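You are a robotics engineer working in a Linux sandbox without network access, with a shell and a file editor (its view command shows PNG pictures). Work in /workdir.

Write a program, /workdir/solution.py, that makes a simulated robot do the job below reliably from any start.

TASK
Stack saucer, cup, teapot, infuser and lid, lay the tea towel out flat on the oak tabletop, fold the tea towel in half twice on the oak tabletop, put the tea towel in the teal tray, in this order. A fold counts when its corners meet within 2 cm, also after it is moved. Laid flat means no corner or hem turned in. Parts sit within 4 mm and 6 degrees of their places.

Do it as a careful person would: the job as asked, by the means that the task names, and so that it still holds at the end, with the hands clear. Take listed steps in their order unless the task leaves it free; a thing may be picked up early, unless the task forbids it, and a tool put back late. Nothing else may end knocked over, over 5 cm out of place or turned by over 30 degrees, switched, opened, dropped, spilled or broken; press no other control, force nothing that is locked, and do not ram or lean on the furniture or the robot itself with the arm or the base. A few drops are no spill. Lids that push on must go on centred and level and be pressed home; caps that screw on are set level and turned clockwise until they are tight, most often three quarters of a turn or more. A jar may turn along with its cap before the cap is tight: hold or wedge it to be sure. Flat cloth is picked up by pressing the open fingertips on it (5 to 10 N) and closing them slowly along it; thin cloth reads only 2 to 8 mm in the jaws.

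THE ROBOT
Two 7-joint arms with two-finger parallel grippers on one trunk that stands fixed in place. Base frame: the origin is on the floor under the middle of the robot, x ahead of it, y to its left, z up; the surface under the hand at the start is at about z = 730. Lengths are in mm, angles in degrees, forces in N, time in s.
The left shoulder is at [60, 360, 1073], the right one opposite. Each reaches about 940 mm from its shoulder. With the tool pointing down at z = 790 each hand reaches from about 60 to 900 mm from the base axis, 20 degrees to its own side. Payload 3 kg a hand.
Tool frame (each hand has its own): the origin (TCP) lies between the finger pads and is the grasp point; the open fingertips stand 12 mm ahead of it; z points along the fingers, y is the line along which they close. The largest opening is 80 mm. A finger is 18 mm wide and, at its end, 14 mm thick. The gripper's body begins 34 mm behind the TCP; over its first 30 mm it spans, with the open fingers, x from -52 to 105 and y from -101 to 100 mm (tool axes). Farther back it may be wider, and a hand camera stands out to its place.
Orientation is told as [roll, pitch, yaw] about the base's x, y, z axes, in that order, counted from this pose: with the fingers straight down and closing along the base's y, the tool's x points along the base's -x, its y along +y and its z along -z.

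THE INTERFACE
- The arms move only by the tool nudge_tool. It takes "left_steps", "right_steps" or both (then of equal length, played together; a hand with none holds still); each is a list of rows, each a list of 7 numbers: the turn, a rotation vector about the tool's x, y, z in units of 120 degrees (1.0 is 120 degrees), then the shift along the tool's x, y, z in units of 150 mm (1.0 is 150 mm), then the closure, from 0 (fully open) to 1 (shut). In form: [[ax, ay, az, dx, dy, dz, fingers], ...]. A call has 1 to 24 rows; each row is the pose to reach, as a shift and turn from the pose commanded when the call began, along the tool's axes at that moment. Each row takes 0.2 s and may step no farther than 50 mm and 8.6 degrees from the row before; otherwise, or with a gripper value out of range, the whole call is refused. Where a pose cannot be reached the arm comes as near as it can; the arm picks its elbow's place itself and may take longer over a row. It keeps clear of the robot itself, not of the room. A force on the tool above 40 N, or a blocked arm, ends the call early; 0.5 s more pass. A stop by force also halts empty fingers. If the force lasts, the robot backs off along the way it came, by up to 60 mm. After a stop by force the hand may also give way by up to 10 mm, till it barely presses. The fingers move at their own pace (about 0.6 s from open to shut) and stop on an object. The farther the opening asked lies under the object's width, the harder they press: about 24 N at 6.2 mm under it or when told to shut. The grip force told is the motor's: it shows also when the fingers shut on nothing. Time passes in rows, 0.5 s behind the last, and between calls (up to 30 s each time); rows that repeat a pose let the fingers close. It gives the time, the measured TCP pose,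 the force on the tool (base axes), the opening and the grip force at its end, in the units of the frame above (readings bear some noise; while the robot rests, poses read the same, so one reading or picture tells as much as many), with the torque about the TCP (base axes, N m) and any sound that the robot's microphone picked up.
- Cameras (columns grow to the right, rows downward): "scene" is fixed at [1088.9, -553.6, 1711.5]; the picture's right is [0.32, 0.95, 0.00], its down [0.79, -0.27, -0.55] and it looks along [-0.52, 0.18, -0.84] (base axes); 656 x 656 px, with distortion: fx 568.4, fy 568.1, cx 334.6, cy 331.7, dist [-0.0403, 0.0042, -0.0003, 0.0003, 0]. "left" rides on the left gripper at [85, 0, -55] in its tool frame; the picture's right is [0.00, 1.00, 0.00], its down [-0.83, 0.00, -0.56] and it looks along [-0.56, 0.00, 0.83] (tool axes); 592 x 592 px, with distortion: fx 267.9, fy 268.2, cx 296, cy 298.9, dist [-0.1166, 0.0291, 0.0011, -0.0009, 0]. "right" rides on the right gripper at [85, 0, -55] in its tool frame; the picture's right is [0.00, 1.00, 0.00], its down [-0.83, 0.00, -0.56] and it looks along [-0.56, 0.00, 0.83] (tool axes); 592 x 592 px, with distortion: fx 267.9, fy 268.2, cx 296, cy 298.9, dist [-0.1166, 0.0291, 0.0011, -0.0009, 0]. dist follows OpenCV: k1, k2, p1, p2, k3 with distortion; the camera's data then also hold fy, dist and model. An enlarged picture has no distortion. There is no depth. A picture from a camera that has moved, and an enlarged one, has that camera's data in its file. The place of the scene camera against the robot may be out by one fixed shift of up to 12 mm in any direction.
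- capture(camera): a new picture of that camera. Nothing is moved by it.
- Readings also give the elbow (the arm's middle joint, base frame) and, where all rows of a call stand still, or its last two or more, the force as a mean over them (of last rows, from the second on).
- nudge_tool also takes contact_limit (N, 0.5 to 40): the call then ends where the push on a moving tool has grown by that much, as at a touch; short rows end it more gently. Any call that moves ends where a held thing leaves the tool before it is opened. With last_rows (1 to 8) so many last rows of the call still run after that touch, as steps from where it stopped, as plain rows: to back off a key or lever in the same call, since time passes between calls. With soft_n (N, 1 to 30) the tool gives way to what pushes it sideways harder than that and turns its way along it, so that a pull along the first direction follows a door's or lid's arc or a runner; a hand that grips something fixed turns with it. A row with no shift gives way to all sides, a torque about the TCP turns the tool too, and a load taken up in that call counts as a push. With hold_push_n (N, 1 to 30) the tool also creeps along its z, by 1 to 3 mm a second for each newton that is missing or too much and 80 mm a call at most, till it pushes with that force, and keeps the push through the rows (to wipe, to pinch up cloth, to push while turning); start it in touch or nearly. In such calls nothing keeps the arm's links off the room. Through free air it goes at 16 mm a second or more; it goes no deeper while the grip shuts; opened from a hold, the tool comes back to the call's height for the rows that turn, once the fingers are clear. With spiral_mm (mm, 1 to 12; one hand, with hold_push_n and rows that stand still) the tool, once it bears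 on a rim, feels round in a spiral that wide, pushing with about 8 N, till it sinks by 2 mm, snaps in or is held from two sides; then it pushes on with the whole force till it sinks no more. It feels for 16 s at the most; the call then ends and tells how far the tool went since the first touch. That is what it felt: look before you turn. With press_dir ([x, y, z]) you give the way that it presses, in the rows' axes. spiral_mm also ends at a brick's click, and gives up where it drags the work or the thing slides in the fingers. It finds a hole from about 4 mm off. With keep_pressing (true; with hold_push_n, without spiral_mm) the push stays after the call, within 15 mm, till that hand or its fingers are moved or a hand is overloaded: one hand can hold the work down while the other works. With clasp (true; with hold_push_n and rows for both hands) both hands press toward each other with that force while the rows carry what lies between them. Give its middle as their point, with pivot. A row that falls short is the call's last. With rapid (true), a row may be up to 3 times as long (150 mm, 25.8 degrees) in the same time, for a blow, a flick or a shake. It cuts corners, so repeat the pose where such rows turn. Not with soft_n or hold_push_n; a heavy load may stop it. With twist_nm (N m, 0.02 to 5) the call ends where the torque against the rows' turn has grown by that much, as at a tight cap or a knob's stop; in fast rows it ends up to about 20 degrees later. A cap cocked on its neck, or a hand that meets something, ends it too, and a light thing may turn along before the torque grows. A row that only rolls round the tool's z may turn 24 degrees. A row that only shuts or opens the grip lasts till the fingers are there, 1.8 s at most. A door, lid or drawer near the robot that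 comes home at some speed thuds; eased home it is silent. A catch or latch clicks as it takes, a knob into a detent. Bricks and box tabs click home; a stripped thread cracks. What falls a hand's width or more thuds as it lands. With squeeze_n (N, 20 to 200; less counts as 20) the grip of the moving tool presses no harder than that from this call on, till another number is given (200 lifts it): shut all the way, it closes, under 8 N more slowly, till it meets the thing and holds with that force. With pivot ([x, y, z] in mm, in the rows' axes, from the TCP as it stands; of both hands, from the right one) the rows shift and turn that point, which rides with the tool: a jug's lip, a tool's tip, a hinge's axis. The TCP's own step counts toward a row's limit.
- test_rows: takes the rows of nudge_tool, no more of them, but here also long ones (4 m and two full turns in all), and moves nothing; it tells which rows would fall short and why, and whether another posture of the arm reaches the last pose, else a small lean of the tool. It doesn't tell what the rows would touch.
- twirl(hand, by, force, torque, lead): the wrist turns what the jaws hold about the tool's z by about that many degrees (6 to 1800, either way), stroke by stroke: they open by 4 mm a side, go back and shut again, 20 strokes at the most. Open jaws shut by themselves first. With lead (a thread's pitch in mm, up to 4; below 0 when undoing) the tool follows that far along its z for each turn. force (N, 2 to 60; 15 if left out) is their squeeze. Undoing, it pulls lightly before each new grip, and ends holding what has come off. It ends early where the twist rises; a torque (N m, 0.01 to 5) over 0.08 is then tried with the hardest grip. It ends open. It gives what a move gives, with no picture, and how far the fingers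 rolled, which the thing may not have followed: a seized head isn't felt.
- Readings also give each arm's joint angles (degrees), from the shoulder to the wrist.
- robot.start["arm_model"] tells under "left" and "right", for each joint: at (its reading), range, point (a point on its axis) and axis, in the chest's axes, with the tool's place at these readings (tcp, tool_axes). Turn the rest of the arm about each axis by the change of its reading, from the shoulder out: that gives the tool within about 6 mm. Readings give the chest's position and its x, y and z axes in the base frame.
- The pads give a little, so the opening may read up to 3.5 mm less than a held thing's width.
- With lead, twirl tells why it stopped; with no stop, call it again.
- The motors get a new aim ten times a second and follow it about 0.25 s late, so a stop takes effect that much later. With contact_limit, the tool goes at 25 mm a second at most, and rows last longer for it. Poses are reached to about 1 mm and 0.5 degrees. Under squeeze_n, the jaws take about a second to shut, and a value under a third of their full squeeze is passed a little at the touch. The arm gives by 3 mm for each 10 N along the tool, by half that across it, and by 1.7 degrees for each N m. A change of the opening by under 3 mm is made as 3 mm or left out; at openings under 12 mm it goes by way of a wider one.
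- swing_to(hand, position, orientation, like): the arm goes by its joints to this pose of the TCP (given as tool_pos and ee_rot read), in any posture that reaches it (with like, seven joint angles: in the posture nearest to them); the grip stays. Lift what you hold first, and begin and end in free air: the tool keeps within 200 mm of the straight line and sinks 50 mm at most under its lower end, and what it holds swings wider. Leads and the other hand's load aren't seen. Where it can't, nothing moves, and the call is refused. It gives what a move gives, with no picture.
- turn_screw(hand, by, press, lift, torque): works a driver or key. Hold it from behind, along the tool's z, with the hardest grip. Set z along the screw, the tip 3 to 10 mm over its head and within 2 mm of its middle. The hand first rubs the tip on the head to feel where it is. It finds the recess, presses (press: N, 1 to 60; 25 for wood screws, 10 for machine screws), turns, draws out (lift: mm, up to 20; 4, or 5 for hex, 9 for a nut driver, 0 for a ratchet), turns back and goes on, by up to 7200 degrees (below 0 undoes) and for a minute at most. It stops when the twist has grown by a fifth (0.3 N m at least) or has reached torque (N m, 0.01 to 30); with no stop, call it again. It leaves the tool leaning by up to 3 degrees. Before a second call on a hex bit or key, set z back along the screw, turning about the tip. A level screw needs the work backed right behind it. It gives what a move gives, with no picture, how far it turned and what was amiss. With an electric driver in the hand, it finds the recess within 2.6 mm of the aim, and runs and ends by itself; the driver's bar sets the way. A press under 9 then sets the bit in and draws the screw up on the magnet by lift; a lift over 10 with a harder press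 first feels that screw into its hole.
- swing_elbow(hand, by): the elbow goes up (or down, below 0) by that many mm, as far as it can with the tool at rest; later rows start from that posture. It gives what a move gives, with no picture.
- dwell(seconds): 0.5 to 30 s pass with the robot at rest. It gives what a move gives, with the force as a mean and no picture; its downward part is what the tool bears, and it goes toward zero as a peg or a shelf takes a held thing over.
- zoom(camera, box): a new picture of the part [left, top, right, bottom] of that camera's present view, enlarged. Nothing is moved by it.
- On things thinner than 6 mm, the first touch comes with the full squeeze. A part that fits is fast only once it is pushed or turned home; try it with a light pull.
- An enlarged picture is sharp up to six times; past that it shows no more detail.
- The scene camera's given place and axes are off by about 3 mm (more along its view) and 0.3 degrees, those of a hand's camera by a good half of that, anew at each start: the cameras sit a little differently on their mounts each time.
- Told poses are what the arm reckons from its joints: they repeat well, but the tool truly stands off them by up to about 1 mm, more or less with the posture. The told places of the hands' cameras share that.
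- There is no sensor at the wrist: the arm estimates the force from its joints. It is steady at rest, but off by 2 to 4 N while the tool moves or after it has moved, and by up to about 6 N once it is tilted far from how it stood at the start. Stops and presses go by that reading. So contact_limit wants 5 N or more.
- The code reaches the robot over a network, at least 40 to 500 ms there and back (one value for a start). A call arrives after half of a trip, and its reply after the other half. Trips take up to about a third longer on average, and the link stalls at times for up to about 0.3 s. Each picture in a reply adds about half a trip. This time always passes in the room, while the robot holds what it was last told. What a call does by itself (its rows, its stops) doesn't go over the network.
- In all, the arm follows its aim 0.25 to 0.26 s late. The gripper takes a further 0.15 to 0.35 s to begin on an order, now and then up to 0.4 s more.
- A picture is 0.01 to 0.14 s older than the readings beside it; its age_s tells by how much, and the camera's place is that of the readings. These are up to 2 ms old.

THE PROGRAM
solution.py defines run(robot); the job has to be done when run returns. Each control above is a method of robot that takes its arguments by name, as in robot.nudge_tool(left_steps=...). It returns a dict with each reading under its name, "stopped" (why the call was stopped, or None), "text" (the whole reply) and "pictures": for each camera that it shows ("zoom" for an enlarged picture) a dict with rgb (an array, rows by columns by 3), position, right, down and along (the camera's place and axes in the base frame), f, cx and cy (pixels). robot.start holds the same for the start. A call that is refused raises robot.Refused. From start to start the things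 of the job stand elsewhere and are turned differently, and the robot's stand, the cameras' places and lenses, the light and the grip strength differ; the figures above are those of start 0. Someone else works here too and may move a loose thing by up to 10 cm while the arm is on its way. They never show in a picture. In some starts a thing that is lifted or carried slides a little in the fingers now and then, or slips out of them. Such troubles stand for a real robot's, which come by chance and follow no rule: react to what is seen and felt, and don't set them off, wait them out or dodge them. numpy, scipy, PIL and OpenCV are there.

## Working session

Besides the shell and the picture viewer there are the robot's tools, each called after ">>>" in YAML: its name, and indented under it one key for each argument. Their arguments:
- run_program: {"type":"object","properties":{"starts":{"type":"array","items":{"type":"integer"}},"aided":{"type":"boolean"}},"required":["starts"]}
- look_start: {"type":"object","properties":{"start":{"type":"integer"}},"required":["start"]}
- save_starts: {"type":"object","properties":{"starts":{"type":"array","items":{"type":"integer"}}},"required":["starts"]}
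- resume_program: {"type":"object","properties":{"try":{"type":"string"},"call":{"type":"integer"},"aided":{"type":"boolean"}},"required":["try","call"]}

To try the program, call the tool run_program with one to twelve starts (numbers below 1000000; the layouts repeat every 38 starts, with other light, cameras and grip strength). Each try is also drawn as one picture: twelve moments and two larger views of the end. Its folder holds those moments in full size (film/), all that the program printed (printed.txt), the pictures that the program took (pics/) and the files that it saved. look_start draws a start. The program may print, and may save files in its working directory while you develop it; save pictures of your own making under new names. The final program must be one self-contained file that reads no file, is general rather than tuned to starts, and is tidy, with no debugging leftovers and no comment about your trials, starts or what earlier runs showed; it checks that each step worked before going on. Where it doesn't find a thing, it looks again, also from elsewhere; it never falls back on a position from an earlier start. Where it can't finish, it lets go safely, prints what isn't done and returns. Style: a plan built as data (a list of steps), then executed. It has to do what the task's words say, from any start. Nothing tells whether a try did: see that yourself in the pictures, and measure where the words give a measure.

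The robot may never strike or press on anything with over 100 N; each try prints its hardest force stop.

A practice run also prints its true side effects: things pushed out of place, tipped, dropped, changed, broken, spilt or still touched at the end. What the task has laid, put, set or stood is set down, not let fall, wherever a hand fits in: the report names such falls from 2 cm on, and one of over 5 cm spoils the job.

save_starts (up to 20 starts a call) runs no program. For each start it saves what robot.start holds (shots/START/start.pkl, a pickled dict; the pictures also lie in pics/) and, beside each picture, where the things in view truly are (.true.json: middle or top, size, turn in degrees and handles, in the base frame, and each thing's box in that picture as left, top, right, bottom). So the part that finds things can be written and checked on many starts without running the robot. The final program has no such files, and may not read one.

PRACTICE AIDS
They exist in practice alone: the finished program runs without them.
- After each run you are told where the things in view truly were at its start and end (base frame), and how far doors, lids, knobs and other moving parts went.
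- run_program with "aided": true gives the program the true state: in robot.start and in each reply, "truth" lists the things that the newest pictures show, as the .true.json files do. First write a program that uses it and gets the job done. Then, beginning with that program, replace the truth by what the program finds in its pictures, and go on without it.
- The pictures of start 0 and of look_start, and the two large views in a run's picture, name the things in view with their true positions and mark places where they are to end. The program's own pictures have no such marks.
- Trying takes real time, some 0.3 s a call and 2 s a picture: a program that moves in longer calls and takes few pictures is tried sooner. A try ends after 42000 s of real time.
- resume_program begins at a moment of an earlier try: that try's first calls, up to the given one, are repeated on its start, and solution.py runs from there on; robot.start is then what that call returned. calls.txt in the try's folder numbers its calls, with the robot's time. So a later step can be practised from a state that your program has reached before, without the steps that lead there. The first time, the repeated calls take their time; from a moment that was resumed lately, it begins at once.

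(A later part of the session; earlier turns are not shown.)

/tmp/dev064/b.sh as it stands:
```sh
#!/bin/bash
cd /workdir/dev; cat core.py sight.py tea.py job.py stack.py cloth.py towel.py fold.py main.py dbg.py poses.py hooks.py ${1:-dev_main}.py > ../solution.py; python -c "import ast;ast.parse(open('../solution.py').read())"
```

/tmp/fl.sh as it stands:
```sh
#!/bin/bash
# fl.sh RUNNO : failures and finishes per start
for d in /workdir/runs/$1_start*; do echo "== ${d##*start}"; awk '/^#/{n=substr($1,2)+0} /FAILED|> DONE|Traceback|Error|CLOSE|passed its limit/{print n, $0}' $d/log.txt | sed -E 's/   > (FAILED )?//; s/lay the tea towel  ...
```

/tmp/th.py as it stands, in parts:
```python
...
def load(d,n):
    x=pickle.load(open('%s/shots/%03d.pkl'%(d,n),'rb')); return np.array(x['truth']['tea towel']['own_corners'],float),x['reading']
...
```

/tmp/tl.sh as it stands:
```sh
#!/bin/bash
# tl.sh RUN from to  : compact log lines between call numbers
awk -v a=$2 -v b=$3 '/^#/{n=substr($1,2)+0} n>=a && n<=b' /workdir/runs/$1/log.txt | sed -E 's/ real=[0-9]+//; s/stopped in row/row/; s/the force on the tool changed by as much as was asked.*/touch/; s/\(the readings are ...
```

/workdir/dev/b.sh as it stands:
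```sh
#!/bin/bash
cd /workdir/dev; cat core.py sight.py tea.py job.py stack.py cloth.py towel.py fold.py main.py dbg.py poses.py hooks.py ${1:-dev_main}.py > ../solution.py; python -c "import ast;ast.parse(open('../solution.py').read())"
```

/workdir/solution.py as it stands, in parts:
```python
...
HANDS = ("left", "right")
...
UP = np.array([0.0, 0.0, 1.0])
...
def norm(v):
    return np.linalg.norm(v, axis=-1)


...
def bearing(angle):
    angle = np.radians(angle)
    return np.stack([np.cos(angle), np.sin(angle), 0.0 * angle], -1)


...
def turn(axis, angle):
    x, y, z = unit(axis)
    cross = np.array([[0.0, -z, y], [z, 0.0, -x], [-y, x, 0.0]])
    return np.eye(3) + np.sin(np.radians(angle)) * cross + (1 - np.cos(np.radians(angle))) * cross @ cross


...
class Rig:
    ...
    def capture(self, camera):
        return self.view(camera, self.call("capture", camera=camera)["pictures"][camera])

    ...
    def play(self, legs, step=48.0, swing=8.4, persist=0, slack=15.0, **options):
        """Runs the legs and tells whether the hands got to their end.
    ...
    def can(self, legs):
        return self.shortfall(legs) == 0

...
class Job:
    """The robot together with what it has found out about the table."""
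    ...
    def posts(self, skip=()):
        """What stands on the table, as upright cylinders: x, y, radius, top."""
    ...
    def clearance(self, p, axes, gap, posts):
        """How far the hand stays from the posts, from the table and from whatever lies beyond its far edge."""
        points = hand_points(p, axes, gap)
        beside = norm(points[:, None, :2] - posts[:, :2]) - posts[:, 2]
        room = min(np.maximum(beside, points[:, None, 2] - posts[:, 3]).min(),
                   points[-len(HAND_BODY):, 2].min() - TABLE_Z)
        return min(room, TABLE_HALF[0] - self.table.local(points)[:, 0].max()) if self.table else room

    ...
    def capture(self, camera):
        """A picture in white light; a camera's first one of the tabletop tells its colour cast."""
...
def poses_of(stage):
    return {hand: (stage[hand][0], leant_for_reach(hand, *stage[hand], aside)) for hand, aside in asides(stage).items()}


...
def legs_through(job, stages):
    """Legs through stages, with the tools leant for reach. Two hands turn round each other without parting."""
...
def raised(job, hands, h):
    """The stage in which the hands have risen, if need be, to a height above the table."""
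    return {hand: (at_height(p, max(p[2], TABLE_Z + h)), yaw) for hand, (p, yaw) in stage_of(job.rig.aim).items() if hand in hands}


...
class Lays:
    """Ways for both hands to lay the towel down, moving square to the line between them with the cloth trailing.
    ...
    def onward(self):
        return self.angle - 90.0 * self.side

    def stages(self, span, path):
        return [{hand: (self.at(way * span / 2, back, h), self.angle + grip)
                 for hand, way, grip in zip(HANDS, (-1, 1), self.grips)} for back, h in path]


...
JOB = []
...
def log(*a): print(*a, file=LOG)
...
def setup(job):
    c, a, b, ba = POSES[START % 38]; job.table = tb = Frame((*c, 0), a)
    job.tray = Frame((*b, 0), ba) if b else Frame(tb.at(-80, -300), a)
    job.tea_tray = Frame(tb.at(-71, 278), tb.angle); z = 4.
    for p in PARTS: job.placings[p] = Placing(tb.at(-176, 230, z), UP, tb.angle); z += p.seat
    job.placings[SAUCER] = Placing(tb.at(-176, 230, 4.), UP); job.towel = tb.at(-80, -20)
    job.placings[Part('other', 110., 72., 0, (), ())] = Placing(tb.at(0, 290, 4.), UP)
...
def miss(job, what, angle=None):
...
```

```bash
cd /workdir; /tmp/tl.sh 069_start577 296 320 230; sed -n 306,312p runs/069_start577/calls.txt | cut -c1-150; ls runs | tail -3; cat dev/x29.py | head -30
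```

```text
#298 L[21] [615.1,186.8,876.3] [-6.1,-4.0,-122.2] F[1.0,0.1,0.1] w54.0/0 q[14,24,3,115,1,48,-107] R[21] [427.4,-60.9,877.5] [1.4,-7.2,-11.7] F[0.3,-0.1,-0.3] w53.6/0 q[13,7,26,146,-20,23,67] t=559.4 
#299 L[8] [566.1,-62.8,806.2] [0.0,-9.9,-179.6] F[1.3,1.4,0.2] w54.0/0 q[24,45,17,93,-7,51,-138] R[8] [408.4,-62.2,806.4] [0.1,-9.6,-0.3] F[-0.5,-0.5,-0.3] w53.6/0 q[21,18,14,146,-47,13,80] t=562.6 
#300 swing_elbow   right hand out of reach,approached as far as the arm can: row 1
>choose lay the fold down 54.79 10.63 0 ((l [63.0,67.0,35.0] -74) (r [103.0,-84.0,35.0] 105))
#302 L[5] [565.9,-58.9,806.1] [0.0,-9.8,-179.6] F[1.1,0.4,1.3] w54.0/0 R[5] [408.2,-58.7,806.4] [0.1,-9.6,-0.3] F[0.0,-0.9,0.0] w53.6/0 t=566.4 
#303 L[4] [565.8,-59.4,750.2] [0.0,-9.9,-179.6] F[1.0,0.9,0.5] w54.0/0 R[4] [407.8,-58.3,751.3] [0.1,-9.6,-0.3] F[-1.0,-0.4,0.6] w53.6/0 t=568.1 
#304 L[14] [567.8,-61.1,745.8] [0.1,-9.0,-180.0] F[-0.09,2.33,14.41] w19.8/2 q[26,51,14,92,-8,46,-138] R[14] [409.0,-57.5,745.3] [0.4,-10.0,-0.2] F[-1.04,-2.22,14.66] w19.8/4 q[32,29,2,139,-62,7,94] t=572.2 
>gathered TRUE[[-75,58,11],[-78,-182,1],[-83,-181,1],[-76,60,1]] 0.46
#305 L[2] [566.1,-59.7,747.2] [0.0,-9.5,-180.0] F[1.5,-0.2,0.9] w19.0/1 R[2] [408.4,-58.7,748.0] [0.4,-9.8,-0.3] F[-0.7,-0.6,0.4] w18.2/0 t=573.4 
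#306 L[1] [566.0,-59.7,747.2] [0.0,-9.6,-180.0] F[1.67,-0.35,1.06] w19.0/0 R[1] [408.4,-58.5,748.2] [0.4,-9.8,-0.3] F[-0.78,-0.62,0.41] w18.2/0 t=574.4 
#307 L[4] [566.3,-59.5,747.1] [0.1,-9.5,-180.0] F[0.9,-0.22,2.18] w3.4/24 R[4] [408.1,-58.3,748.2] [0.0,-9.6,-0.1] F[-0.67,-0.73,0.35] w4.6/25 t=577.1 
>pinch 1.50 ((3.40 23.90) (4.60 24.90)) TRUE[[-75,59,12],[-76,-177,2],[-80,-175,1],[-75,61,1]] 0.45
#308 zoom scene 
>MISS pinched [[-117,2,12],[119,0,2],[117,-4,1],[-119,2,1]] f1 [11,5] max 238 top 24 w [3.4,4.6] t 577.1
#309 L[5] [566.6,-59.8,885.0] [0.0,-7.3,-180.0] F[-1.1,0.0,0.3] w3.4/24 R[5] [406.1,-57.6,885.1] [-0.1,-7.3,-0.4] F[0.1,-0.7,-1.4] w4.6/25 t=580.1 
>convey TRUE[[-78,-24,31],[-83,-70,25],[-82,-47,20],[-77,-38,21]] 0.11
#310 zoom scene 
>MISS hang [[7,20,31],[-9,-24,25],[-3,-2,20],[5,6,21]] f1 [17,24] max 46 top 158 w [3.4,4.6] t 580.1
#311 L[21] [557.9,22.1,836.8] [-0.3,-7.1,-75.2] F[-0.1,0.4,0.2] w3.4/23 q[18,29,16,120,-5,28,-40] R[21] [598.4,-133.0,838.7] [0.0,-7.1,104.5] F[-1.9,-0.3,-0.7] w4.6/25 q[3,28,19,120,-3,32,-82] t=585.7 
#312 L[6] [683.9,55.6,755.6] [-0.2,-7.4,-74.8] F[1.1,0.1,-0.3] w3.4/24 R[6] [723.7,-99.4,757.9] [0.0,-7.1,104.9] F[-0.2,-0.8,1.0] w4.6/25 t=587.8 
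>convey TRUE[[-97,49,17],[-77,60,3],[-94,43,1],[-102,49,3]] 0.25
#313 zoom scene 
>MISS down [[-5,0,17],[17,5,3],[-3,-7,1],[-10,1,3]] f1 [15,24] max 27 top 32 w [3.4,4.6] t 587.8
#314 L[1] [683.0,56.0,755.3] [-0.3,-7.3,-74.8] F[1.42,0.84,-0.22] w23.6/0 R[1] [723.4,-99.7,756.9] [0.0,-7.1,104.9] F[-0.4,-1.28,0.59] w23.6/0 t=589.8 
#315 L[5] [726.9,68.2,843.5] [-0.3,-7.3,-74.8] F[0.6,0.6,-1.0] w23.6/0 R[5] [767.9,-87.8,844.3] [0.1,-7.1,104.9] F[-0.7,-0.8,-0.8] w23.6/0 t=591.6 
#317 L[21] [284.5,628.6,1088.7] [-0.1,0.3,50.3] F[1.0,0.9,-0.7] w79.4/0 q[-35,-38,-14,150,-9,67,8] t=597.3 
#319 R[9] [651.1,-33.9,1090.2] [0.1,0.2,120.3] F[-1.9,-1.2,0.4] w79.8/0 q[12,24,21,85,-9,73,-86] t=600.5 
#320 capture right 
306 574.4 s nudge_tool
307 577.1 s nudge_tool
308 577.4 s zoom
309 580.1 s nudge_tool
310 580.5 s zoom
311 585.7 s nudge_tool
312 587.8 s nudge_tool
069_start582
069_start596
069_start602
def slide(job, point, yaw, shift, gap, force=7.0):
    options = []
    for hand in HANDS:
        for cost, poses in press_poses(job, hand, [(0.0, point, yaw)], gap):
            p, axes = poses[hand]
            options.append((cost + job.pose_cost(hand, p + shift, axes, gap, job.posts()) + 30 * (hand == 'left'), poses))
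    poses = reachable(job, options, gap); hand, = poses
    press(job, poses, gap, force, False)
    job.rig.move(hand, (job.rig.aim[hand][0] + shift,), (), step=15.0, hold_push_n=force)
    return hand

def fold_across(job):
    rig = job.rig
    frame, size = job.outline.box(job.table.angle)
    shift = job.table.u * 135.0
    hand = slide(job, frame.at(0, 0), frame.angle + 90, shift, OPEN)
    frame = Frame(frame.centre + shift, frame.angle); middle = frame.at(0, 0); yaw = yaw_of(rig.aim[hand][1])
    peek(job, middle, 220, 'slid')
    rig.play([{hand: (), 'rows': 3}, {hand: (None, None, 22.0), 'rows': 4}, {hand: (None, None, 0.0)}], hold_push_n=12.0)
    note('pinch', rig.width(hand)); peek(job, middle, 100, 'pinch2')
    for part in (((0, 50), (0, 110)), ((-120, 110),), ((-230, 115),), ((-270, 105), (-300, 60), (-315, 24))):
        convey(job, [{hand: (frame.at(u, 0, h), yaw)} for u, h in part], step=25.0); rig.move(hand, ()); peek(job, frame.at(part[-1][0] * 0.6 - 30, 0, 40), 170, 'roll')
    release(job, [hand], 30.0)
    job.towel = frame.at(-240.0, 0.0)
    job.outline = see_towel(job)
    frame, size = job.outline.box(job.table.angle)
    note('fold2', job.table.local(frame.centre), frame.angle - job.table.angle, size, truth(job.rig, 'tea towel')['top_z'], 'towel'); miss(job, 'fold2')

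def put_away(job):
    rig = job.rig
```

```bash
cd /workdir; cat > dev/e40.py <<'EOF'

def tilt_legs(legs, back, tilts):
    axis = np.cross(back, UP)
    return [{h: (p, turn(axis, t) @ a) for h, (p, a) in leg.items()} for leg, t in zip(legs, tilts)]
def land(job, lay, span, path, name, step=28.0, shot=False):
    rig = job.rig
    legs = [poses_of(s) for s in lay.stages(span, [(b, h) for b, h, t in path])]
    legs = tilt_legs(legs, bearing(lay.onward() + 180.0), [t for b, h, t in path])
    up = raised(job, HANDS, 155.0)
    rig.play(legs_through(job, [up]), step=30.0, persist=3)
    rig.play(legs_through(job, lay.stages(span, [path[0][:2]])), step=40.0, persist=3)
    room = min(job.clearance(p, a, 5.0, job.posts()) for leg in legs for p, a in leg.values())
    if room < 4 or not rig.can(legs):
        log('   > SKIP', name, room); return
    rig.play(legs[:1] + [dict.fromkeys(HANDS, ())], persist=3)
    if shot: rig.capture('right'); miss(job, 'hang', lay.onward())
    rig.play(legs[1:], step=step, persist=4, slack=28.0)
    if shot: rig.capture('right')
    miss(job, name, lay.onward())
def run(robot):
    try:
        job = Job(robot); JOB.append(job); setup(job); rig = job.rig
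        rig.gap = dict(left=1.5, right=1.5)
        span = norm(rig.aim['left'][0] - rig.aim['right'][0])
        lay = Lays(np.array(500.0), -40.0, -85.0, 1.0, 0.0, 180.0)
        base = [(235, 150), (215, 127), (130, 108), (54, 72), (0, 27)]
        def P(path, tilts): return [(b, h, t) for (b, h), t in zip(path, tilts)]
        land(job, lay, span, P(base, [0] * 5), 'base', shot=True)
        land(job, lay, span, P(base, [30, 30, 30, 30, 15]), 't30')
        land(job, lay, span, P(base, [45, 45, 45, 45, 15]), 't45', shot=True)
        land(job, lay, span, P(base, [60, 60, 60, 45, 15]), 't60')
        land(job, lay, span, P(base, [75, 75, 75, 45, 15]), 't75', shot=True)
        land(job, lay, span, P(base, [0, 0, 0, 45, 15]), 'late45')
        land(job, lay, span, P(base, [60, 60, 60, 0, 0]), 'early60')
        land(job, lay, span, P(base, [0] * 5), 'base')
        land(job, lay, span, P([(235, 150), (215, 127), (160, 105), (120, 70), (80, 27), (0, 27)], [0] * 6), 'drag')
        land(job, lay, span, P([(235, 150), (215, 127), (160, 105), (120, 70), (80, 50), (20, 50), (0, 27)], [45, 45, 45, 45, 35, 35, 15]), 'dragt')
        land(job, lay, span, P([(235, 150), (215, 127), (0, 27)], [0] * 3), 'line')
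        land(job, lay, span, P(base, [0] * 5), 'fast', step=48.0)
    except Exception:
        import traceback; log(traceback.format_exc())
EOF
bash dev/b.sh e40.py; python - <<'EOF'
import numpy as np,sys
sys.path.insert(0,'/workdir')
import solution as s
b=s.bearing(0.0); print(s.turn(np.cross(b,s.UP),30)@(-s.UP))
EOF
```

```text
[ 0.5        0.        -0.8660254]cat: e40.py.py: No such file or directory
```

```bash
cd /workdir; bash dev/b.sh e40; tail -5 solution.py
```

```text
        land(job, lay, span, P([(235, 150), (215, 127), (160, 105), (120, 70), (80, 50), (20, 50), (0, 27)], [45, 45, 45, 45, 35, 35, 15]), 'dragt')
        land(job, lay, span, P([(235, 150), (215, 127), (0, 27)], [0] * 3), 'line')
        land(job, lay, span, P(base, [0] * 5), 'fast', step=48.0)
    except Exception:
        import traceback; log(traceback.format_exc())
```

>>> resume_program:
  try: "069_start577"
  call: 310
  aided: true

```text
start 577: the program ran to its end; ended at 688 s after 72 calls; force stops 0; side effects: ts towel is still touched; picture: runs/070_start577/film.png
truly, at the start (base frame, mm): blue-rimmed saucer middle [485.0, 230.0, 741.0], turned -90.0 degrees; wide teacup middle [620.0, 230.0, 759.0], turned 90.0 degrees; little teapot middle [708.0, 306.0, 770.0], turned -90.0 degrees; tea infuser middle [555.0, 353.0, 758.0], turned -90.0 degrees; teapot lid middle [468.0, 353.0, 748.0], turned -90.0 degrees; tea towel middle [563.0, -14.0, 751.0], its own corners [[523.0, -12.0, 731.0], [498.0, -100.0, 731.0], [528.0, -78.0, 798.0], [597.0, 124.0, 731.0]], 25% lying open; oak tabletop top [661.0, 0.0, 730.0], turned -90.0 degrees; basket top [622.0, -304.0, 734.0], turned -93.0 degrees; teal tray middle [622.0, -304.0, 747.0], turned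 -93.0 degrees; wooden tea tray middle [590.0, 278.0, 737.0], turned -90.0 degrees
truly, at the end (base frame, mm): blue-rimmed saucer middle [485.0, 230.0, 741.0], turned -90.0 degrees; wide teacup middle [500.0, 231.0, 764.0], turned 0.0 degrees; little teapot middle [486.0, 230.0, 817.0], turned -180.0 degrees; tea infuser middle [485.0, 230.0, 837.0], turned -89.0 degrees; teapot lid middle [485.0, 230.0, 869.0], turned -90.0 degrees; tea towel middle [562.0, -46.0, 774.0], its own corners [[561.0, 88.0, 759.0], [579.0, 80.0, 751.0], [626.0, -27.0, 731.0], [594.0, -19.0, 731.0]], 17% lying open; oak tabletop top [661.0, 0.0, 730.0], turned -90.0 degrees; basket top [622.0, -304.0, 734.0], turned -93.0 degrees; teal tray middle [622.0, -304.0, 747.0], turned -93.0 degrees; wooden tea tray middle [590.0, 278.0, 737.0], turned -90.0 degrees; cover board middle [840.0, -238.0, 607.0], turned -90.0 degrees
truly, parts that move: coffee mill drawer slides from 0 (shut) to 70 (open) mm: -0 at the start, -0 to -0 on the way, -0 at the end
```

```bash
cd /workdir; grep -E "MISS|SKIP|Trace|Error" runs/070_start577/log.txt | cut -c1-170; ls runs/070_start577/shots
```

```text
   > MISS hang [[16,1,22],[-19,-2,21],[-2,4,15],[6,-3,16]] f1 [13,19] max 35 top 154 w [3.8, 4.6] t 588.4
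   > MISS base [[11,-3,1],[-9,1,5],[-3,3,4],[2,-1,1]] f1 [9,6] max 20 top 32 w [3.8, 4.9] t 592.2
   > MISS t30 [[7,-1,1],[-2,-2,4],[-4,4,5],[0,-1,2]] f1 [7,5] max 12 top 31 w [3.8, 4.6] t 603.9
   > MISS hang [[18,0,22],[-25,-3,31],[0,6,17],[6,-4,17]] f1 [13,30] max 43 top 154 w [3.4, 4.6] t 611.0
   > MISS t45 [[7,-3,1],[3,-3,4],[-6,7,5],[-4,-1,2]] f1 [11,13] max 16 top 31 w [3.4, 4.6] t 615.5
   > MISS t60 [[4,-4,1],[9,-4,3],[-7,8,4],[-6,-1,2]] f1 [10,20] max 20 top 30 w [3.4, 4.2] t 628.8
   > MISS hang [[19,-3,27],[-23,-6,52],[-8,8,29],[12,1,23]] f1 [9,31] max 49 top 152 w [3.0, 3.8] t 637.4
   > MISS t75 [[3,-4,1],[12,-5,2],[-7,9,4],[-7,1,2]] f1 [11,23] max 23 top 30 w [3.0, 3.8] t 641.7
   > SKIP late45 6.45136957774821
   > SKIP early60 12.856040931630332
   > SKIP base 12.856040931630332
   > SKIP drag 12.856040931630332
   > MISS dragt [[-3,-51,1],[-3,-44,3],[-5,51,1],[11,44,1]] f1 [96,95] max 101 top 51 w [2.3, 2.3] t 672.1
   > SKIP line 12.856040931630332
   > SKIP fast 12.856040931630332
005.pkl
005.png
007.pkl
007.png
017.pkl
017.png
019.pkl
019.png
029.pkl
029.png
031.pkl
031.png
```

```bash
cd /workdir; cut -c1-230 runs/070_start577/log.txt | sed -n 3,48p | grep -v zoom | grep -v capture
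```

```text
#4 nudge_tool L[2] [727.7, 60.9, 880.4] [0.4, -6.9, -85.1] F[0.45, -0.86, -1.26] w3.8/25 R[2] [740.5, -100.7, 877.9] [0.4, -7.0, 94.5] F[-1.36, 0.91, -0.31] w4.6/25 t=588.4 real=6 
   > MISS hang [[16,1,22],[-19,-2,21],[-2,4,15],[6,-3,16]] f1 [13,19] max 35 top 154 w [3.8, 4.6] t 588.4
#6 nudge_tool L[12] [494.1, 40.2, 758.6] [0.5, -6.7, -85.1] F[1.7, 0.1, 3.4] w3.8/25 q[15,34,17,130,-18,14,-39] R[12] [505.8, -121.1, 757.5] [0.3, -7.0, 94.8] F[-1.1, 0.3, 1.7] w4.9/25 q[-8,35,29,133,-34,17,-46] t=592.2 real=16 
   > MISS base [[11,-3,1],[-9,1,5],[-3,3,4],[2,-1,1]] f1 [9,6] max 20 top 32 w [3.8, 4.9] t 592.2
#8 nudge_tool L[5] [493.3, 40.2, 884.5] [0.2, -6.6, -84.9] F[1.2, -0.4, -1.1] w3.8/25 R[5] [506.7, -121.3, 884.0] [0.5, -7.1, 94.8] F[0.5, 0.9, -0.8] w4.6/25 t=594.6 real=8 
#9 nudge_tool L[6] [726.6, 60.3, 881.0] [0.0, -6.7, -84.7] F[0.6, -0.4, -0.2] w3.8/25 R[6] [741.3, -101.2, 878.7] [0.4, -6.7, 94.9] F[-0.3, -0.4, -1.4] w4.6/25 t=597.4 real=12 
#11 nudge_tool L[5] [727.7, 60.8, 879.6] [30.2, -5.8, -88.5] F[-0.4, -0.5, 0.5] w3.4/25 R[5] [740.8, -100.6, 877.7] [-29.6, -6.0, 98.7] F[-0.7, -0.3, 0.0] w4.6/25 t=600.4 real=11 
#12 nudge_tool L[12] [493.8, 40.0, 757.9] [15.4, -6.7, -86.6] F[0.4, 0.5, 5.3] w3.8/25 q[39,34,-9,132,-48,-2,-5] R[12] [505.8, -121.1, 756.8] [-15.1, -6.7, 96.8] F[1.1, -0.4, 0.4] w4.6/25 q[18,33,-1,132,-75,-4,-3] t=603.9 real=15 
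   > MISS t30 [[7,-1,1],[-2,-2,4],[-4,4,5],[0,-1,2]] f1 [7,5] max 12 top 31 w [3.8, 4.6] t 603.9
#13 nudge_tool L[5] [492.5, 39.5, 885.1] [0.2, -6.8, -86.0] F[1.2, 0.2, -0.9] w3.4/25 R[5] [506.0, -120.8, 883.9] [0.5, -6.8, 95.9] F[-0.4, -0.7, -0.1] w4.6/25 t=605.8 real=11 
#14 nudge_tool L[6] [727.9, 61.4, 879.9] [0.4, -6.9, -85.0] F[1.6, -1.2, 0.4] w3.4/25 R[6] [740.8, -100.9, 877.2] [0.3, -6.9, 95.0] F[-1.1, 0.6, -0.8] w4.6/25 t=608.0 real=10 
#16 nudge_tool L[7] [726.8, 60.7, 880.5] [44.9, -4.7, -89.9] F[0.5, 0.2, 0.5] w3.4/25 q[49,44,-35,101,-72,-5,17] R[7] [740.7, -100.2, 877.8] [-44.5, -4.7, 100.0] F[1.3, 0.5, -0.3] w4.6/25 q[10,41,5,95,-108,2,22] t=611.0 real=14 
   > MISS hang [[18,0,22],[-25,-3,31],[0,6,17],[6,-4,17]] f1 [13,30] max 43 top 154 w [3.4, 4.6] t 611.0
#18 nudge_tool L[13] [493.8, 39.5, 758.3] [15.5, -6.5, -86.9] F[0.6, 1.5, 2.3] w3.4/25 q[33,34,-4,130,-60,1,4] R[13] [506.2, -121.0, 756.5] [-14.7, -6.7, 96.5] F[-0.7, -0.2, -0.2] w4.6/25 q[7,34,10,131,-81,1,0] t=615.5 real=20 
   > MISS t45 [[7,-3,1],[3,-3,4],[-6,7,5],[-4,-1,2]] f1 [11,13] max 16 top 31 w [3.4, 4.6] t 615.5
#20 nudge_tool L[5] [492.8, 39.6, 884.6] [0.0, -6.8, -85.7] F[0.9, 0.7, -0.7] w3.4/25 R[5] [505.8, -120.9, 883.9] [0.5, -6.9, 95.9] F[-0.4, -0.7, -1.5] w4.2/25 t=617.9 real=11 
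#21 nudge_tool L[6] [726.8, 60.6, 880.2] [0.0, -6.9, -84.6] F[0.8, 1.1, -1.4] w3.4/25 R[6] [740.2, -100.1, 878.4] [0.3, -6.7, 94.9] F[-1.0, -0.2, 0.6] w4.2/25 t=620.7 real=10 
#23 nudge_tool L[9] [726.9, 61.0, 879.7] [60.2, -3.2, -90.9] F[-0.6, 0.5, 0.2] w3.0/25 q[42,40,-20,98,-129,17,68] R[9] [740.4, -100.1, 878.7] [-59.7, -3.3, 101.0] F[0.8, -1.2, -0.2] w4.2/26 q[0,40,21,100,-151,21,56] t=624.8 real=1
#24 nudge_tool L[13] [493.3, 39.4, 758.5] [15.2, -6.6, -86.5] F[1.2, 0.5, 2.7] w3.4/24 q[31,34,-2,129,-62,2,6] R[13] [506.5, -121.1, 757.1] [-14.8, -6.7, 96.6] F[1.3, -0.6, 0.7] w4.2/25 q[8,34,9,131,-81,1,0] t=628.8 real=19 
   > MISS t60 [[4,-4,1],[9,-4,3],[-7,8,4],[-6,-1,2]] f1 [10,20] max 20 top 30 w [3.4, 4.2] t 628.8
#25 nudge_tool L[5] [492.6, 39.7, 884.6] [0.0, -6.9, -85.9] F[2.0, 0.5, -1.3] w3.0/24 R[5] [506.5, -120.6, 884.9] [0.3, -6.9, 95.5] F[-1.0, -0.4, -0.6] w3.8/25 t=630.6 real=6 
#26 nudge_tool L[6] [726.9, 60.3, 880.1] [-0.1, -6.8, -84.6] F[0.6, 1.7, 0.2] w3.0/24 R[6] [740.6, -100.5, 877.5] [0.2, -6.8, 94.9] F[-1.6, -0.4, -0.7] w3.8/25 t=633.4 real=8 
#28 nudge_tool L[10] [726.8, 60.6, 880.2] [75.0, -1.7, -91.7] F[1.1, -0.4, -0.1] w3.0/24 q[41,39,-15,104,-140,39,76] R[10] [740.9, -100.3, 877.7] [-74.4, -1.7, 101.5] F[0.2, -1.4, -1.8] w3.8/25 q[36,38,-15,105,-164,36,91] t=637.4 
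   > MISS hang [[19,-3,27],[-23,-6,52],[-8,8,29],[12,1,23]] f1 [9,31] max 49 top 152 w [3.0, 3.8] t 637.4
#30 nudge_tool L[14] [492.4, 39.4, 758.1] [15.4, -6.4, -86.6] F[0.8, 0.5, 2.3] w3.0/24 q[30,34,0,129,-65,3,8] R[14] [505.9, -120.7, 758.0] [-15.1, -6.8, 96.7] F[0.4, 0.0, 1.5] w3.8/25 q[32,39,-10,113,-147,-15,78] t=641.7 real=18 
   > MISS t75 [[3,-4,1],[12,-5,2],[-7,9,4],[-7,1,2]] f1 [11,23] max 23 top 30 w [3.0, 3.8] t 641.7
#32 nudge_tool L[5] [494.0, 39.5, 833.3] [6.2, -6.8, -86.1] F[0.7, 0.1, -0.8] w3.0/24 R[5] [505.5, -120.7, 828.9] [-6.8, -6.9, 96.2] F[-1.2, -1.0, -0.9] w3.4/24 t=644.6 real=10  right hand out of reach, approached as far as the ar
#33 nudge_tool L[3] [492.6, 39.8, 845.9] [4.6, -7.0, -85.9] F[0.8, -0.6, -0.7] w3.0/24 R[3] [505.1, -121.2, 831.2] [-6.4, -7.3, 96.1] F[-0.8, -0.1, -0.9] w3.4/25 t=645.6 real=4  right hand out of reach, approached as far as the ar
#34 nudge_tool L[2] [493.8, 39.8, 860.3] [3.3, -7.0, -86.3] F[0.6, -2.8, -1.5] w3.0/24 R[2] [504.6, -120.8, 833.1] [-6.5, -7.3, 96.2] F[-0.6, 2.0, 0.0] w3.4/25 t=646.7 real=4  right hand out of reach, approached as far as the arm 
#35 nudge_tool L[2] [493.4, 39.6, 872.5] [1.6, -7.0, -86.3] F[1.3, -4.9, -2.9] w3.0/24 R[2] [503.1, -119.8, 835.8] [-6.5, -7.6, 96.2] F[-0.9, 4.3, 0.9] w3.4/25 t=647.7 real=4  right hand out of reach, approached as far as the arm 
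#36 nudge_tool L[8] [520.6, 40.3, 872.6] [1.1, -6.8, -86.0] F[-0.8, -6.8, -3.4] w3.0/24 q[-9,24,41,128,-22,30,-38] R[8] [507.0, -119.4, 836.2] [-6.8, -7.9, 96.3] F[0.7, 5.7, 1.4] w3.4/25 q[30,34,-7,105,-162,-33,94] t=648.8 real=4 
#37 nudge_tool L[8] [535.4, 41.8, 873.7] [0.8, -7.5, -85.8] F[-1.6, -9.6, -2.7] w3.0/24 q[-9,26,41,126,-22,31,-39] R[8] [509.9, -117.7, 837.2] [-7.0, -8.1, 96.2] F[1.6, 9.2, 2.5] w3.4/25 q[30,35,-7,104,-162,-33,94] t=649.9 real=4 
#38 nudge_tool L[8] [543.5, 42.3, 872.9] [0.8, -7.4, -85.8] F[-3.0, -11.3, -3.3] w3.0/24 q[-9,27,40,124,-22,32,-40] R[8] [512.4, -116.8, 837.4] [-7.4, -8.2, 96.1] F[2.7, 11.0, 2.5] w3.4/24 q[30,35,-7,104,-162,-33,94] t=650.9 real=
#39 nudge_tool L[8] [547.1, 43.1, 873.4] [0.8, -7.4, -85.8] F[-3.2, -14.3, -4.4] w3.0/24 q[-9,27,40,124,-22,32,-40] R[8] [515.0, -116.8, 837.7] [-7.5, -8.5, 96.0] F[3.9, 13.5, 3.1] w3.4/25 q[30,35,-7,104,-162,-33,94] t=652.0 real=
#40 test_rows  real=1  right hand would fall short: row 1, 2, 3, 4 (row 1: joint 5, 6 at its end (1 is at the shoulder); short by 227.0 mm and 8.0 degrees; another posture of the arm reaches the last pose)
   > SKIP late45 6.45136957774821
#41 nudge_tool L[2] [546.1, 42.7, 879.5] [-0.5, -6.5, -85.6] F[-3.0, -14.3, -5.6] w3.0/24 R[2] [513.9, -116.4, 839.5] [-7.5, -8.6, 96.0] F[3.8, 14.1, 3.9] w3.4/25 t=653.4 real=4  right hand out of reach, approached as far as the a
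#42 nudge_tool L[2] [547.0, 42.4, 882.2] [-1.1, -6.5, -85.6] F[-4.5, -15.1, -6.0] w3.0/24 R[2] [513.6, -116.8, 841.6] [-7.6, -8.6, 96.0] F[4.2, 15.4, 4.2] w3.4/25 t=654.4 real=4  right hand out of reach, approached as far as the a
#43 nudge_tool L[2] [547.1, 42.9, 883.2] [-1.5, -6.2, -85.6] F[-3.9, -16.3, -6.6] w3.0/24 R[2] [512.9, -116.3, 843.5] [-7.6, -8.6, 96.0] F[4.3, 15.8, 4.0] w3.4/25 t=655.5 real=3  right hand out of reach, approached as far as the a
#44 nudge_tool L[2] [546.9, 42.8, 884.4] [-1.5, -6.2, -85.6] F[-4.2, -17.6, -6.8] w3.0/24 R[2] [511.8, -116.8, 845.3] [-8.0, -8.4, 95.9] F[4.9, 16.9, 4.8] w3.8/25 t=656.5 real=3  right hand out of reach, approached as far as the a
```

```bash
cd /workdir; python - <<'EOF'
import cv2,numpy as np
d='runs/070_start577/shots/'
import glob
fs=sorted(glob.glob(d+'*.png')); print(fs)
import pickle
ims=[cv2.resize(cv2.imread(f),(440,440)) for f in fs if pickle.load(open(f[:-3]+'pkl','rb'))['camera']=='right']
cv2.imwrite('view/a.png',np.vstack([np.hstack(ims[0::2]),np.hstack(ims[1::2])]))
EOF
```

```text
['runs/070_start577/shots/005.png', 'runs/070_start577/shots/007.png', 'runs/070_start577/shots/017.png', 'runs/070_start577/shots/019.png', 'runs/070_start577/shots/029.png', 'runs/070_start577/shots/031.png']
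```

View /workdir/view/a.png

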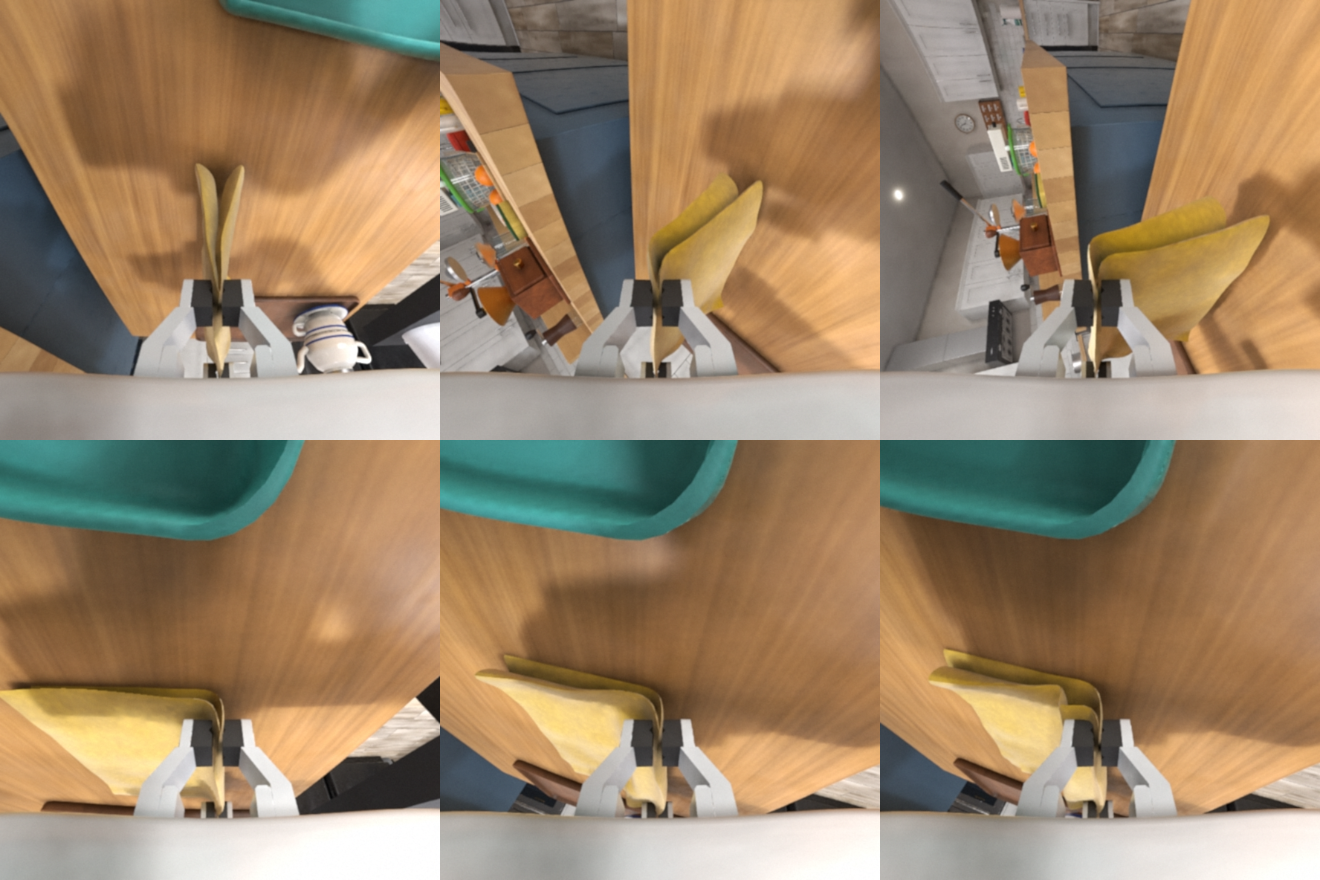

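```bash
cd /workdir; cat > /tmp/th2.py <<'EOF'
import re,glob,sys
for d in sorted(glob.glob('/workdir/runs/%s_start*'%sys.argv[1])):
    L=open(d+'/log.txt').read().split('\n'); two=False
    for i,l in enumerate(L):
        if l.startswith('   > STEP'): two='again' in l
        if two and l.startswith('   > gathered'):
            j=i-1; pre=[]
            while not re.search(r'[LR]\[4\]|[LR]\[3\]|[LR]\[5\]',L[j]) and i-j<8: pre.append(L[j]); j-=1
            def f(l):
                return ' '.join('%s z%.0f F%.0f w%.0f'%(m[1],float(m[2]),float(m[3]),float(m[4])) for m in re.finditer(r'([LR])\[\d+\] \[[^\]]*, ([\d.]+)\] \[[^\]]*\] F\[[^\]]*, ([-\d.]+)\] w([\d.]+)',l))+(' STOP' if 'STOP' in l else '')
            w=[x for x in L[i:i+8] if x.startswith('   > pinch')][0]
            print(d[-3:],L[i-1].split()[0],' / '.join(f(x) for x in pre[::-1]),' => ',f(L[i+2]),re.findall(r'\((\d+\.\d)\d \d',w))
EOF
python /tmp/th2.py 069 | cut -c1-210
```

```text
571 #261 L z744 F14 w19 R z746 F14 w18  =>  L z745 F2 w18 R z748 F0 w19 ['7.3', '2.1']
571 #291 L z745 F19 w17 R z746 F20 w19 STOP / L z745 F5 w20 R z746 F4 w19  =>  L z754 F-1 w20 R z755 F1 w19 ['4.7', '2.4']
571 #320 L z746 F20 w40 R z746 F21 w40 STOP / L z745 F22 w21 R z745 F22 w19  =>  L z757 F-1 w19 R z758 F-0 w18 ['6.2', '3.0']
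571 #764 L z744 F15 w20 R z745 F15 w18  =>  L z745 F2 w19 R z749 F0 w19 ['7.0', '2.3']
571 #794 L z745 F20 w18 R z746 F20 w18 STOP / L z745 F7 w20 R z746 F7 w19  =>  L z754 F-1 w20 R z756 F1 w19 ['5.1', '2.1']
571 #824 L z746 F16 w47 R z746 F22 w48 STOP / L z746 F14 w44 R z746 F19 w42 STOP / L z745 F23 w19 R z746 F24 w19  =>  L z746 F4 w19 R z750 F1 w19 ['4.5', '2.5']
573 #373 L z745 F14 w20 R z746 F15 w20  =>  L z746 F2 w19 R z749 F-1 w20 ['4.6', '4.1']
573 #601 L z746 F14 w19 R z747 F15 w19 STOP / L z745 F3 w19 R z746 F6 w19  =>  L z753 F0 w19 R z753 F-1 w19 ['2.8', '2.2']
573 #629 L z745 F19 w49 R z747 F20 w49 STOP / L z745 F19 w21 R z746 F20 w20  =>  L z757 F-2 w20 R z758 F-2 w20 ['3.1', '2.3']
573 #658 L z745 F21 w54 R z748 F22 w54 STOP / L z745 F22 w21 R z746 F22 w20  =>  L z757 F-0 w20 R z759 F-1 w19 ['3.0', '3.5']
573 #824 L z745 F15 w21 R z746 F15 w20  =>  L z754 F-1 w20 R z755 F-0 w19 ['3.8', '2.3']
573 #855 L z745 F19 w49 R z747 F19 w49 STOP / L z746 F19 w23 R z746 F20 w22 STOP / L z745 F22 w20 R z746 F10 w19  =>  L z745 F3 w20 R z749 F0 w19 ['4.6', '2.6']
577 #304 L z746 F14 w20 R z745 F15 w20  =>  L z747 F1 w19 R z748 F0 w18 ['3.4', '4.6']
577 #534 L z744 F14 w20 R z746 F14 w20  =>  L z745 F3 w19 R z748 F-0 w19 ['4.6', '5.3']
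577 #740 L z746 F15 w19 R z745 F15 w19  =>  L z748 F1 w19 R z748 F-1 w21 ['3.8', '4.6']
578 #644 L z747 F10 w48 R z746 F12 w48 STOP / L z747 F12 w40 R z745 F14 w40 STOP / L z746 F15 w21 R z745 F16 w20  =>  L z755 F0 w20 R z754 F1 w19 ['2.8', '2.4']
578 #675 L z745 F17 w54 R z746 F19 w54 STOP / L z745 F2 w54 R z745 F7 w54 STOP / L z745 F9 w48 R z745 F16 w48 STOP  =>  L z756 F-1 w48 R z755 F1 w47 ['2.2', '0.0']
578 #707 L z745 F6 w54 R z747 F15 w54 STOP / L z745 F5 w54 R z747 F18 w54 STOP / L z745 F8 w48 R z746 F15 w48 STOP  =>  L z757 F1 w48 R z758 F2 w48 ['1.6', '0.0']
579 #259 L z744 F14 w20 R z746 F15 w20  =>  L z745 F1 w20 R z748 F1 w19 ['3.8', '3.4']
579 #584 L z744 F14 w19 R z746 F14 w20  =>  L z753 F-2 w19 R z755 F-0 w20 ['3.0', '2.3']
579 #612 L z744 F20 w20 R z746 F20 w19 STOP / L z744 F4 w20 R z746 F9 w19  =>  L z754 F1 w20 R z755 F-0 w19 ['3.8', '2.3']
579 #640 L z744 F23 w20 R z746 F23 w19 STOP / L z744 F7 w20 R z746 F8 w19  =>  L z755 F0 w20 R z756 F-1 w19 ['3.8', '2.3']
579 #789 L z744 F15 w19 R z746 F15 w21  =>  L z753 F1 w19 R z754 F1 w20 ['3.0', '2.3']
579 #818 L z744 F20 w24 R z747 F20 w23 STOP / L z744 F21 w20 R z746 F20 w20  =>  L z755 F-0 w20 R z757 F-1 w20 ['2.7', '2.3']
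579 #846 L z744 F23 w20 R z746 F23 w20  =>  L z756 F2 w20 R z759 F0 w20 ['6.1', '3.8']
582 #418 L z746 F15 w20 R z745 F15 w19 STOP / L z746 F4 w20 R z745 F3 w19  =>  L z753 F0 w20 R z752 F-2 w19 ['2.7', '2.7']
582 #447 L z746 F7 w19 R z745 F7 w18  =>  L z755 F2 w19 R z754 F-2 w21 ['10.5', '2.3']
582 #475 L z744 F23 w23 R z746 F23 w23 STOP / L z744 F24 w20 R z746 F26 w20  =>  L z745 F2 w19 R z747 F-0 w19 ['11.3', '13.3']
582 #661 L z745 F14 w18 R z747 F14 w19 STOP / L z745 F3 w18 R z746 F4 w19  =>  L z752 F-0 w21 R z753 F-1 w19 ['3.9', '4.3']
596 #503 L z746 F14 w36 R z746 F14 w35 STOP / L z745 F16 w18 R z745 F16 w19  =>  L z746 F1 w20 R z749 F1 w19 ['3.5', '2.3']
596 #533 L z745 F19 w19 R z746 F20 w20  =>  L z746 F1 w18 R z750 F1 w19 ['5.5', '3.1']
596 #845 L z746 F6 w54 R z745 F9 w54 STOP / L z745 F13 w39 R z745 F15 w40 STOP / L z746 F14 w30 R z745 F15 w31 STOP / L z745 F16 w20 R z744 F16 w20  =>  L z746 F1 w20 R z747 F-0 w19 ['3.5', '3.1']
```

```bash
cd /workdir; /tmp/fl.sh 069
```

```text
== 570
213 FLAT a corner or hem of tw is turned in 378|218 SPIKE L 61|219 SPIKE L 56|220 SPIKE L 65|223 FLAT tw was not gripped by both hands 399|308 FLAT a corner or hem of tw is turned in 577|313 SPIKE L 87|314 SPIKE L 57|315 SPIKE L 79|318 FLAT tw was not gripped by both hands 597|431 FLAT a corner or hem of tw is turned in 818|436 SPIKE L 66|437 SPIKE L 69|438 SPIKE L 59|441 FLAT tw was not gripped by both hands 841|540 FLAT a corner or hem of tw is turned in 1039|545 SPIKE L 91|546 SPIKE L 68|547 SPIKE L 53|550 FLAT tw was not gripped by both hands 1060|666 FLAT a corner or hem of tw is turned in 1281|671 SPIKE L 55|672 SPIKE L 55|673 SPIKE L 66|676 FLAT tw was not gripped by both hands 1300|779 FLAT a corner or hem of tw is turned in 1504|784 SPIKE L 62|785 SPIKE L 57|786 SPIKE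 L 61|789 FLAT tw was not gripped by both hands 1526|805 FLAT the hanging towel was not seen 1552
== 571
301 SPIKE L 42|319 SPIKE L 48|381 DONE 665|406 FLAT the lower end of the hanging towel was not found 708|468 FLAT the hanging towel was not seen 803|477 FLAT the hanging towel was not seen 813|493 FLAT the lower end of the hanging towel was not found 830|534 FLAT the lower end of the hanging towel was not found 903|636 FLAT tw did not hang open 1055|822 SPIKE L 49|823 SPIKE L 60|833 SPIKE L 47|835 SPIKE L 40|844 FOLD again tw's middle line was not gripped 1438
== 572
220 FLAT tw did not open on the table 436|239 FLAT the hanging corner was not gripped 473|298 FLAT a corner or hem of tw is turned in 588|333 FLAT a corner or hem of tw is turned in 667|340 FLAT tw was not gripped 682|380 FLAT a corner or hem of tw is turned in 767|452 FLAT a corner or hem of tw is turned in 928|486 FLAT a corner or hem of tw is turned in 999|566 FLAT a corner or hem of tw is turned in 1178|590 FLAT no way was found to spread tw 1204|615 FLAT the hanging corner was not gripped 1266|686 FLAT tw did not open on the table 1418
== 573
85 put the infuser in the teapot the infuser was not gripped 119|224 FLAT tw slipped out of the fingers 346|255 FLAT tw's next corner did not show 398|256 FLAT no place was found to hang tw 401|256 FLAT no place was found to hang tw 401|420 DONE 662|628 SPIKE L 52|657 SPIKE L 50|703 DONE 1108|853 SPIKE L 71|877 FOLD again the way of the left and the right hand was barred 1405
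== 574
65 stand the teapot on the cup the teapot did not go into the cup 99|87 stand the teapot on the cup the teapot slipped out of the fingers 132|175 put the lid on the infuser the lid does not sit on the infuser 269|292 FLAT a corner or hem of tw is turned in 467|301 FLAT tw was not gripped by both hands 489|340 FLAT the hanging corner was not gripped 549|397 FLAT a corner or hem of tw is turned in 646|462 FLAT a corner or hem of tw is turned in 770|471 FLAT tw was not gripped by both hands 791|559 FLAT tw did not open on the table 967|561 SPIKE L 46|561 FLAT the hands did not get through with tw 970|563 SPIKE L 44|563 FLAT the hands did not get through with tw 972|664 FLAT a corner or hem of tw is turned in 1140|750 FLAT tw did not open on the table 1318|780 FLAT tw's next corner did not show 1366
== 575
218 FLAT tw did not open on the table 394|335 FOLD tw's edges do not meet 604|441 FLAT a corner or hem of tw is turned in 802|446 SPIKE L 61|447 SPIKE L 53|448 SPIKE L 52|451 FLAT tw was not gripped by both hands 822|550 FLAT a corner or hem of tw is turned in 1006|559 FLAT tw was not gripped by both hands 1029|644 FLAT a corner or hem of tw is turned in 1180|666 FLAT no place was found to hang tw 1208|676 FLAT no place was found to hang tw 1208|804 FOLD tw's edges do not meet 1471
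== 577
85 put the infuser in the teapot the infuser was not gripped 149|203 FLAT tw's next corner did not show 357|365 TRAY tw does not lie inside the tray 677|432 FLAT a corner or hem of tw is turned in 820|465 FLAT a corner or hem of tw is turned in 887|599 DONE 1135|606 FLAT tw was not gripped 1151|800 TRAY tw does not lie inside the tray 1518|807 FLAT tw was not gripped 1533
== 578
60 stand the teapot on the cup the teapot slipped out of the fingers 80|253 FLAT tw did not open on the table 390|304 FLAT tw slipped out of the fingers 479|365 FLAT the hands did not get through with tw 571|397 FLAT no place was found to hang tw 583|477 FLAT no way was found to spread tw 678|642 SPIKE L 54|643 SPIKE L 51|673 SPIKE L 73|674 SPIKE L 60|675 SPIKE L 71|684 SPIKE L 60|685 SPIKE L 63|704 SPIKE L 53|705 SPIKE L 69|706 SPIKE L 63|707 SPIKE L 73|716 SPIKE L 47|717 SPIKE L 66|718 SPIKE L 91|729 FOLD again tw's middle line was not gripped 1042|801 FLAT a corner or hem of tw is turned in 1166|810 FLAT tw was not gripped by both hands 1186|844 FLAT tw's next corner did not show 1248|870 FLAT tw's next corner did not show 1290|870 FLAT no place was found to hang tw 1290|979 FLAT a corner or hem of tw is turned in 1486
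== 579
306 DONE 536|406 FOLD no way was found to lay the fold down 717|433 FLAT the way of the left and the right hand was barred 752|516 FLAT a corner or hem of tw is turned in 914|659 FOLD again tw's middle line was not gripped 1172|865 FOLD again tw's edges do not meet 1567|941 FLAT no way was found to spread tw 1680
== 582
33 stand the cup on the saucer the cup slipped out of the fingers 47|141 put the lid on the infuser the lid slipped out of the fingers 214|258 FLAT tw did not open on the table 421|262 FLAT tw slipped out of the fingers 426|295 FLAT tw's next corner did not show 480|296 FLAT no place was found to hang tw 482|493 FOLD again tw's edges do not meet 813|547 FLAT tw's next corner did not show 905|562 FLAT the hanging corner was not gripped 929|708 DONE 1168|742 FLAT tw's next corner did not show 1224|808 FLAT the hands did not have a short edge of tw 1335
== 596
227 FLAT tw did not open on the table 367|284 FLAT tw's next corner was not gripped 463|357 FLAT tw's next corner was not gripped 560|433 FLAT a corner or hem of tw is turned in 688|502 SPIKE L 50|512 SPIKE L 47|513 SPIKE L 57|514 SPIKE L 59|584 DONE 953|700 FLAT tw's next corner was not gripped 1092|717 FLAT the hanging corner was not gripped 1119|742 FLAT tw's next corner did not show 1157|842 SPIKE L 65|843 SPIKE L 52|897 DONE 1430
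== 602
216 FLAT tw did not open on the table 437|253 FLAT tw's next corner did not show 505|253 FLAT no place was found to hang tw 505|253 FLAT no place was found to hang tw 505|330 FLAT tw's next corner did not show 660|330 FLAT no place was found to hang tw 660|330 FLAT no place was found to hang tw 660|392 FLAT the hanging corner was not gripped 796|418 FLAT tw's next corner did not show 845|419 FLAT no place was found to hang tw 847|420 FLAT no place was found to hang tw 849|500 FLAT tw's next corner did not show 1011|501 FLAT no place was found to hang tw 1014|501 FLAT no place was found to hang tw 1014|576 FLAT tw's next corner did not show 1159|576 FLAT no place was found to hang tw 1159
```

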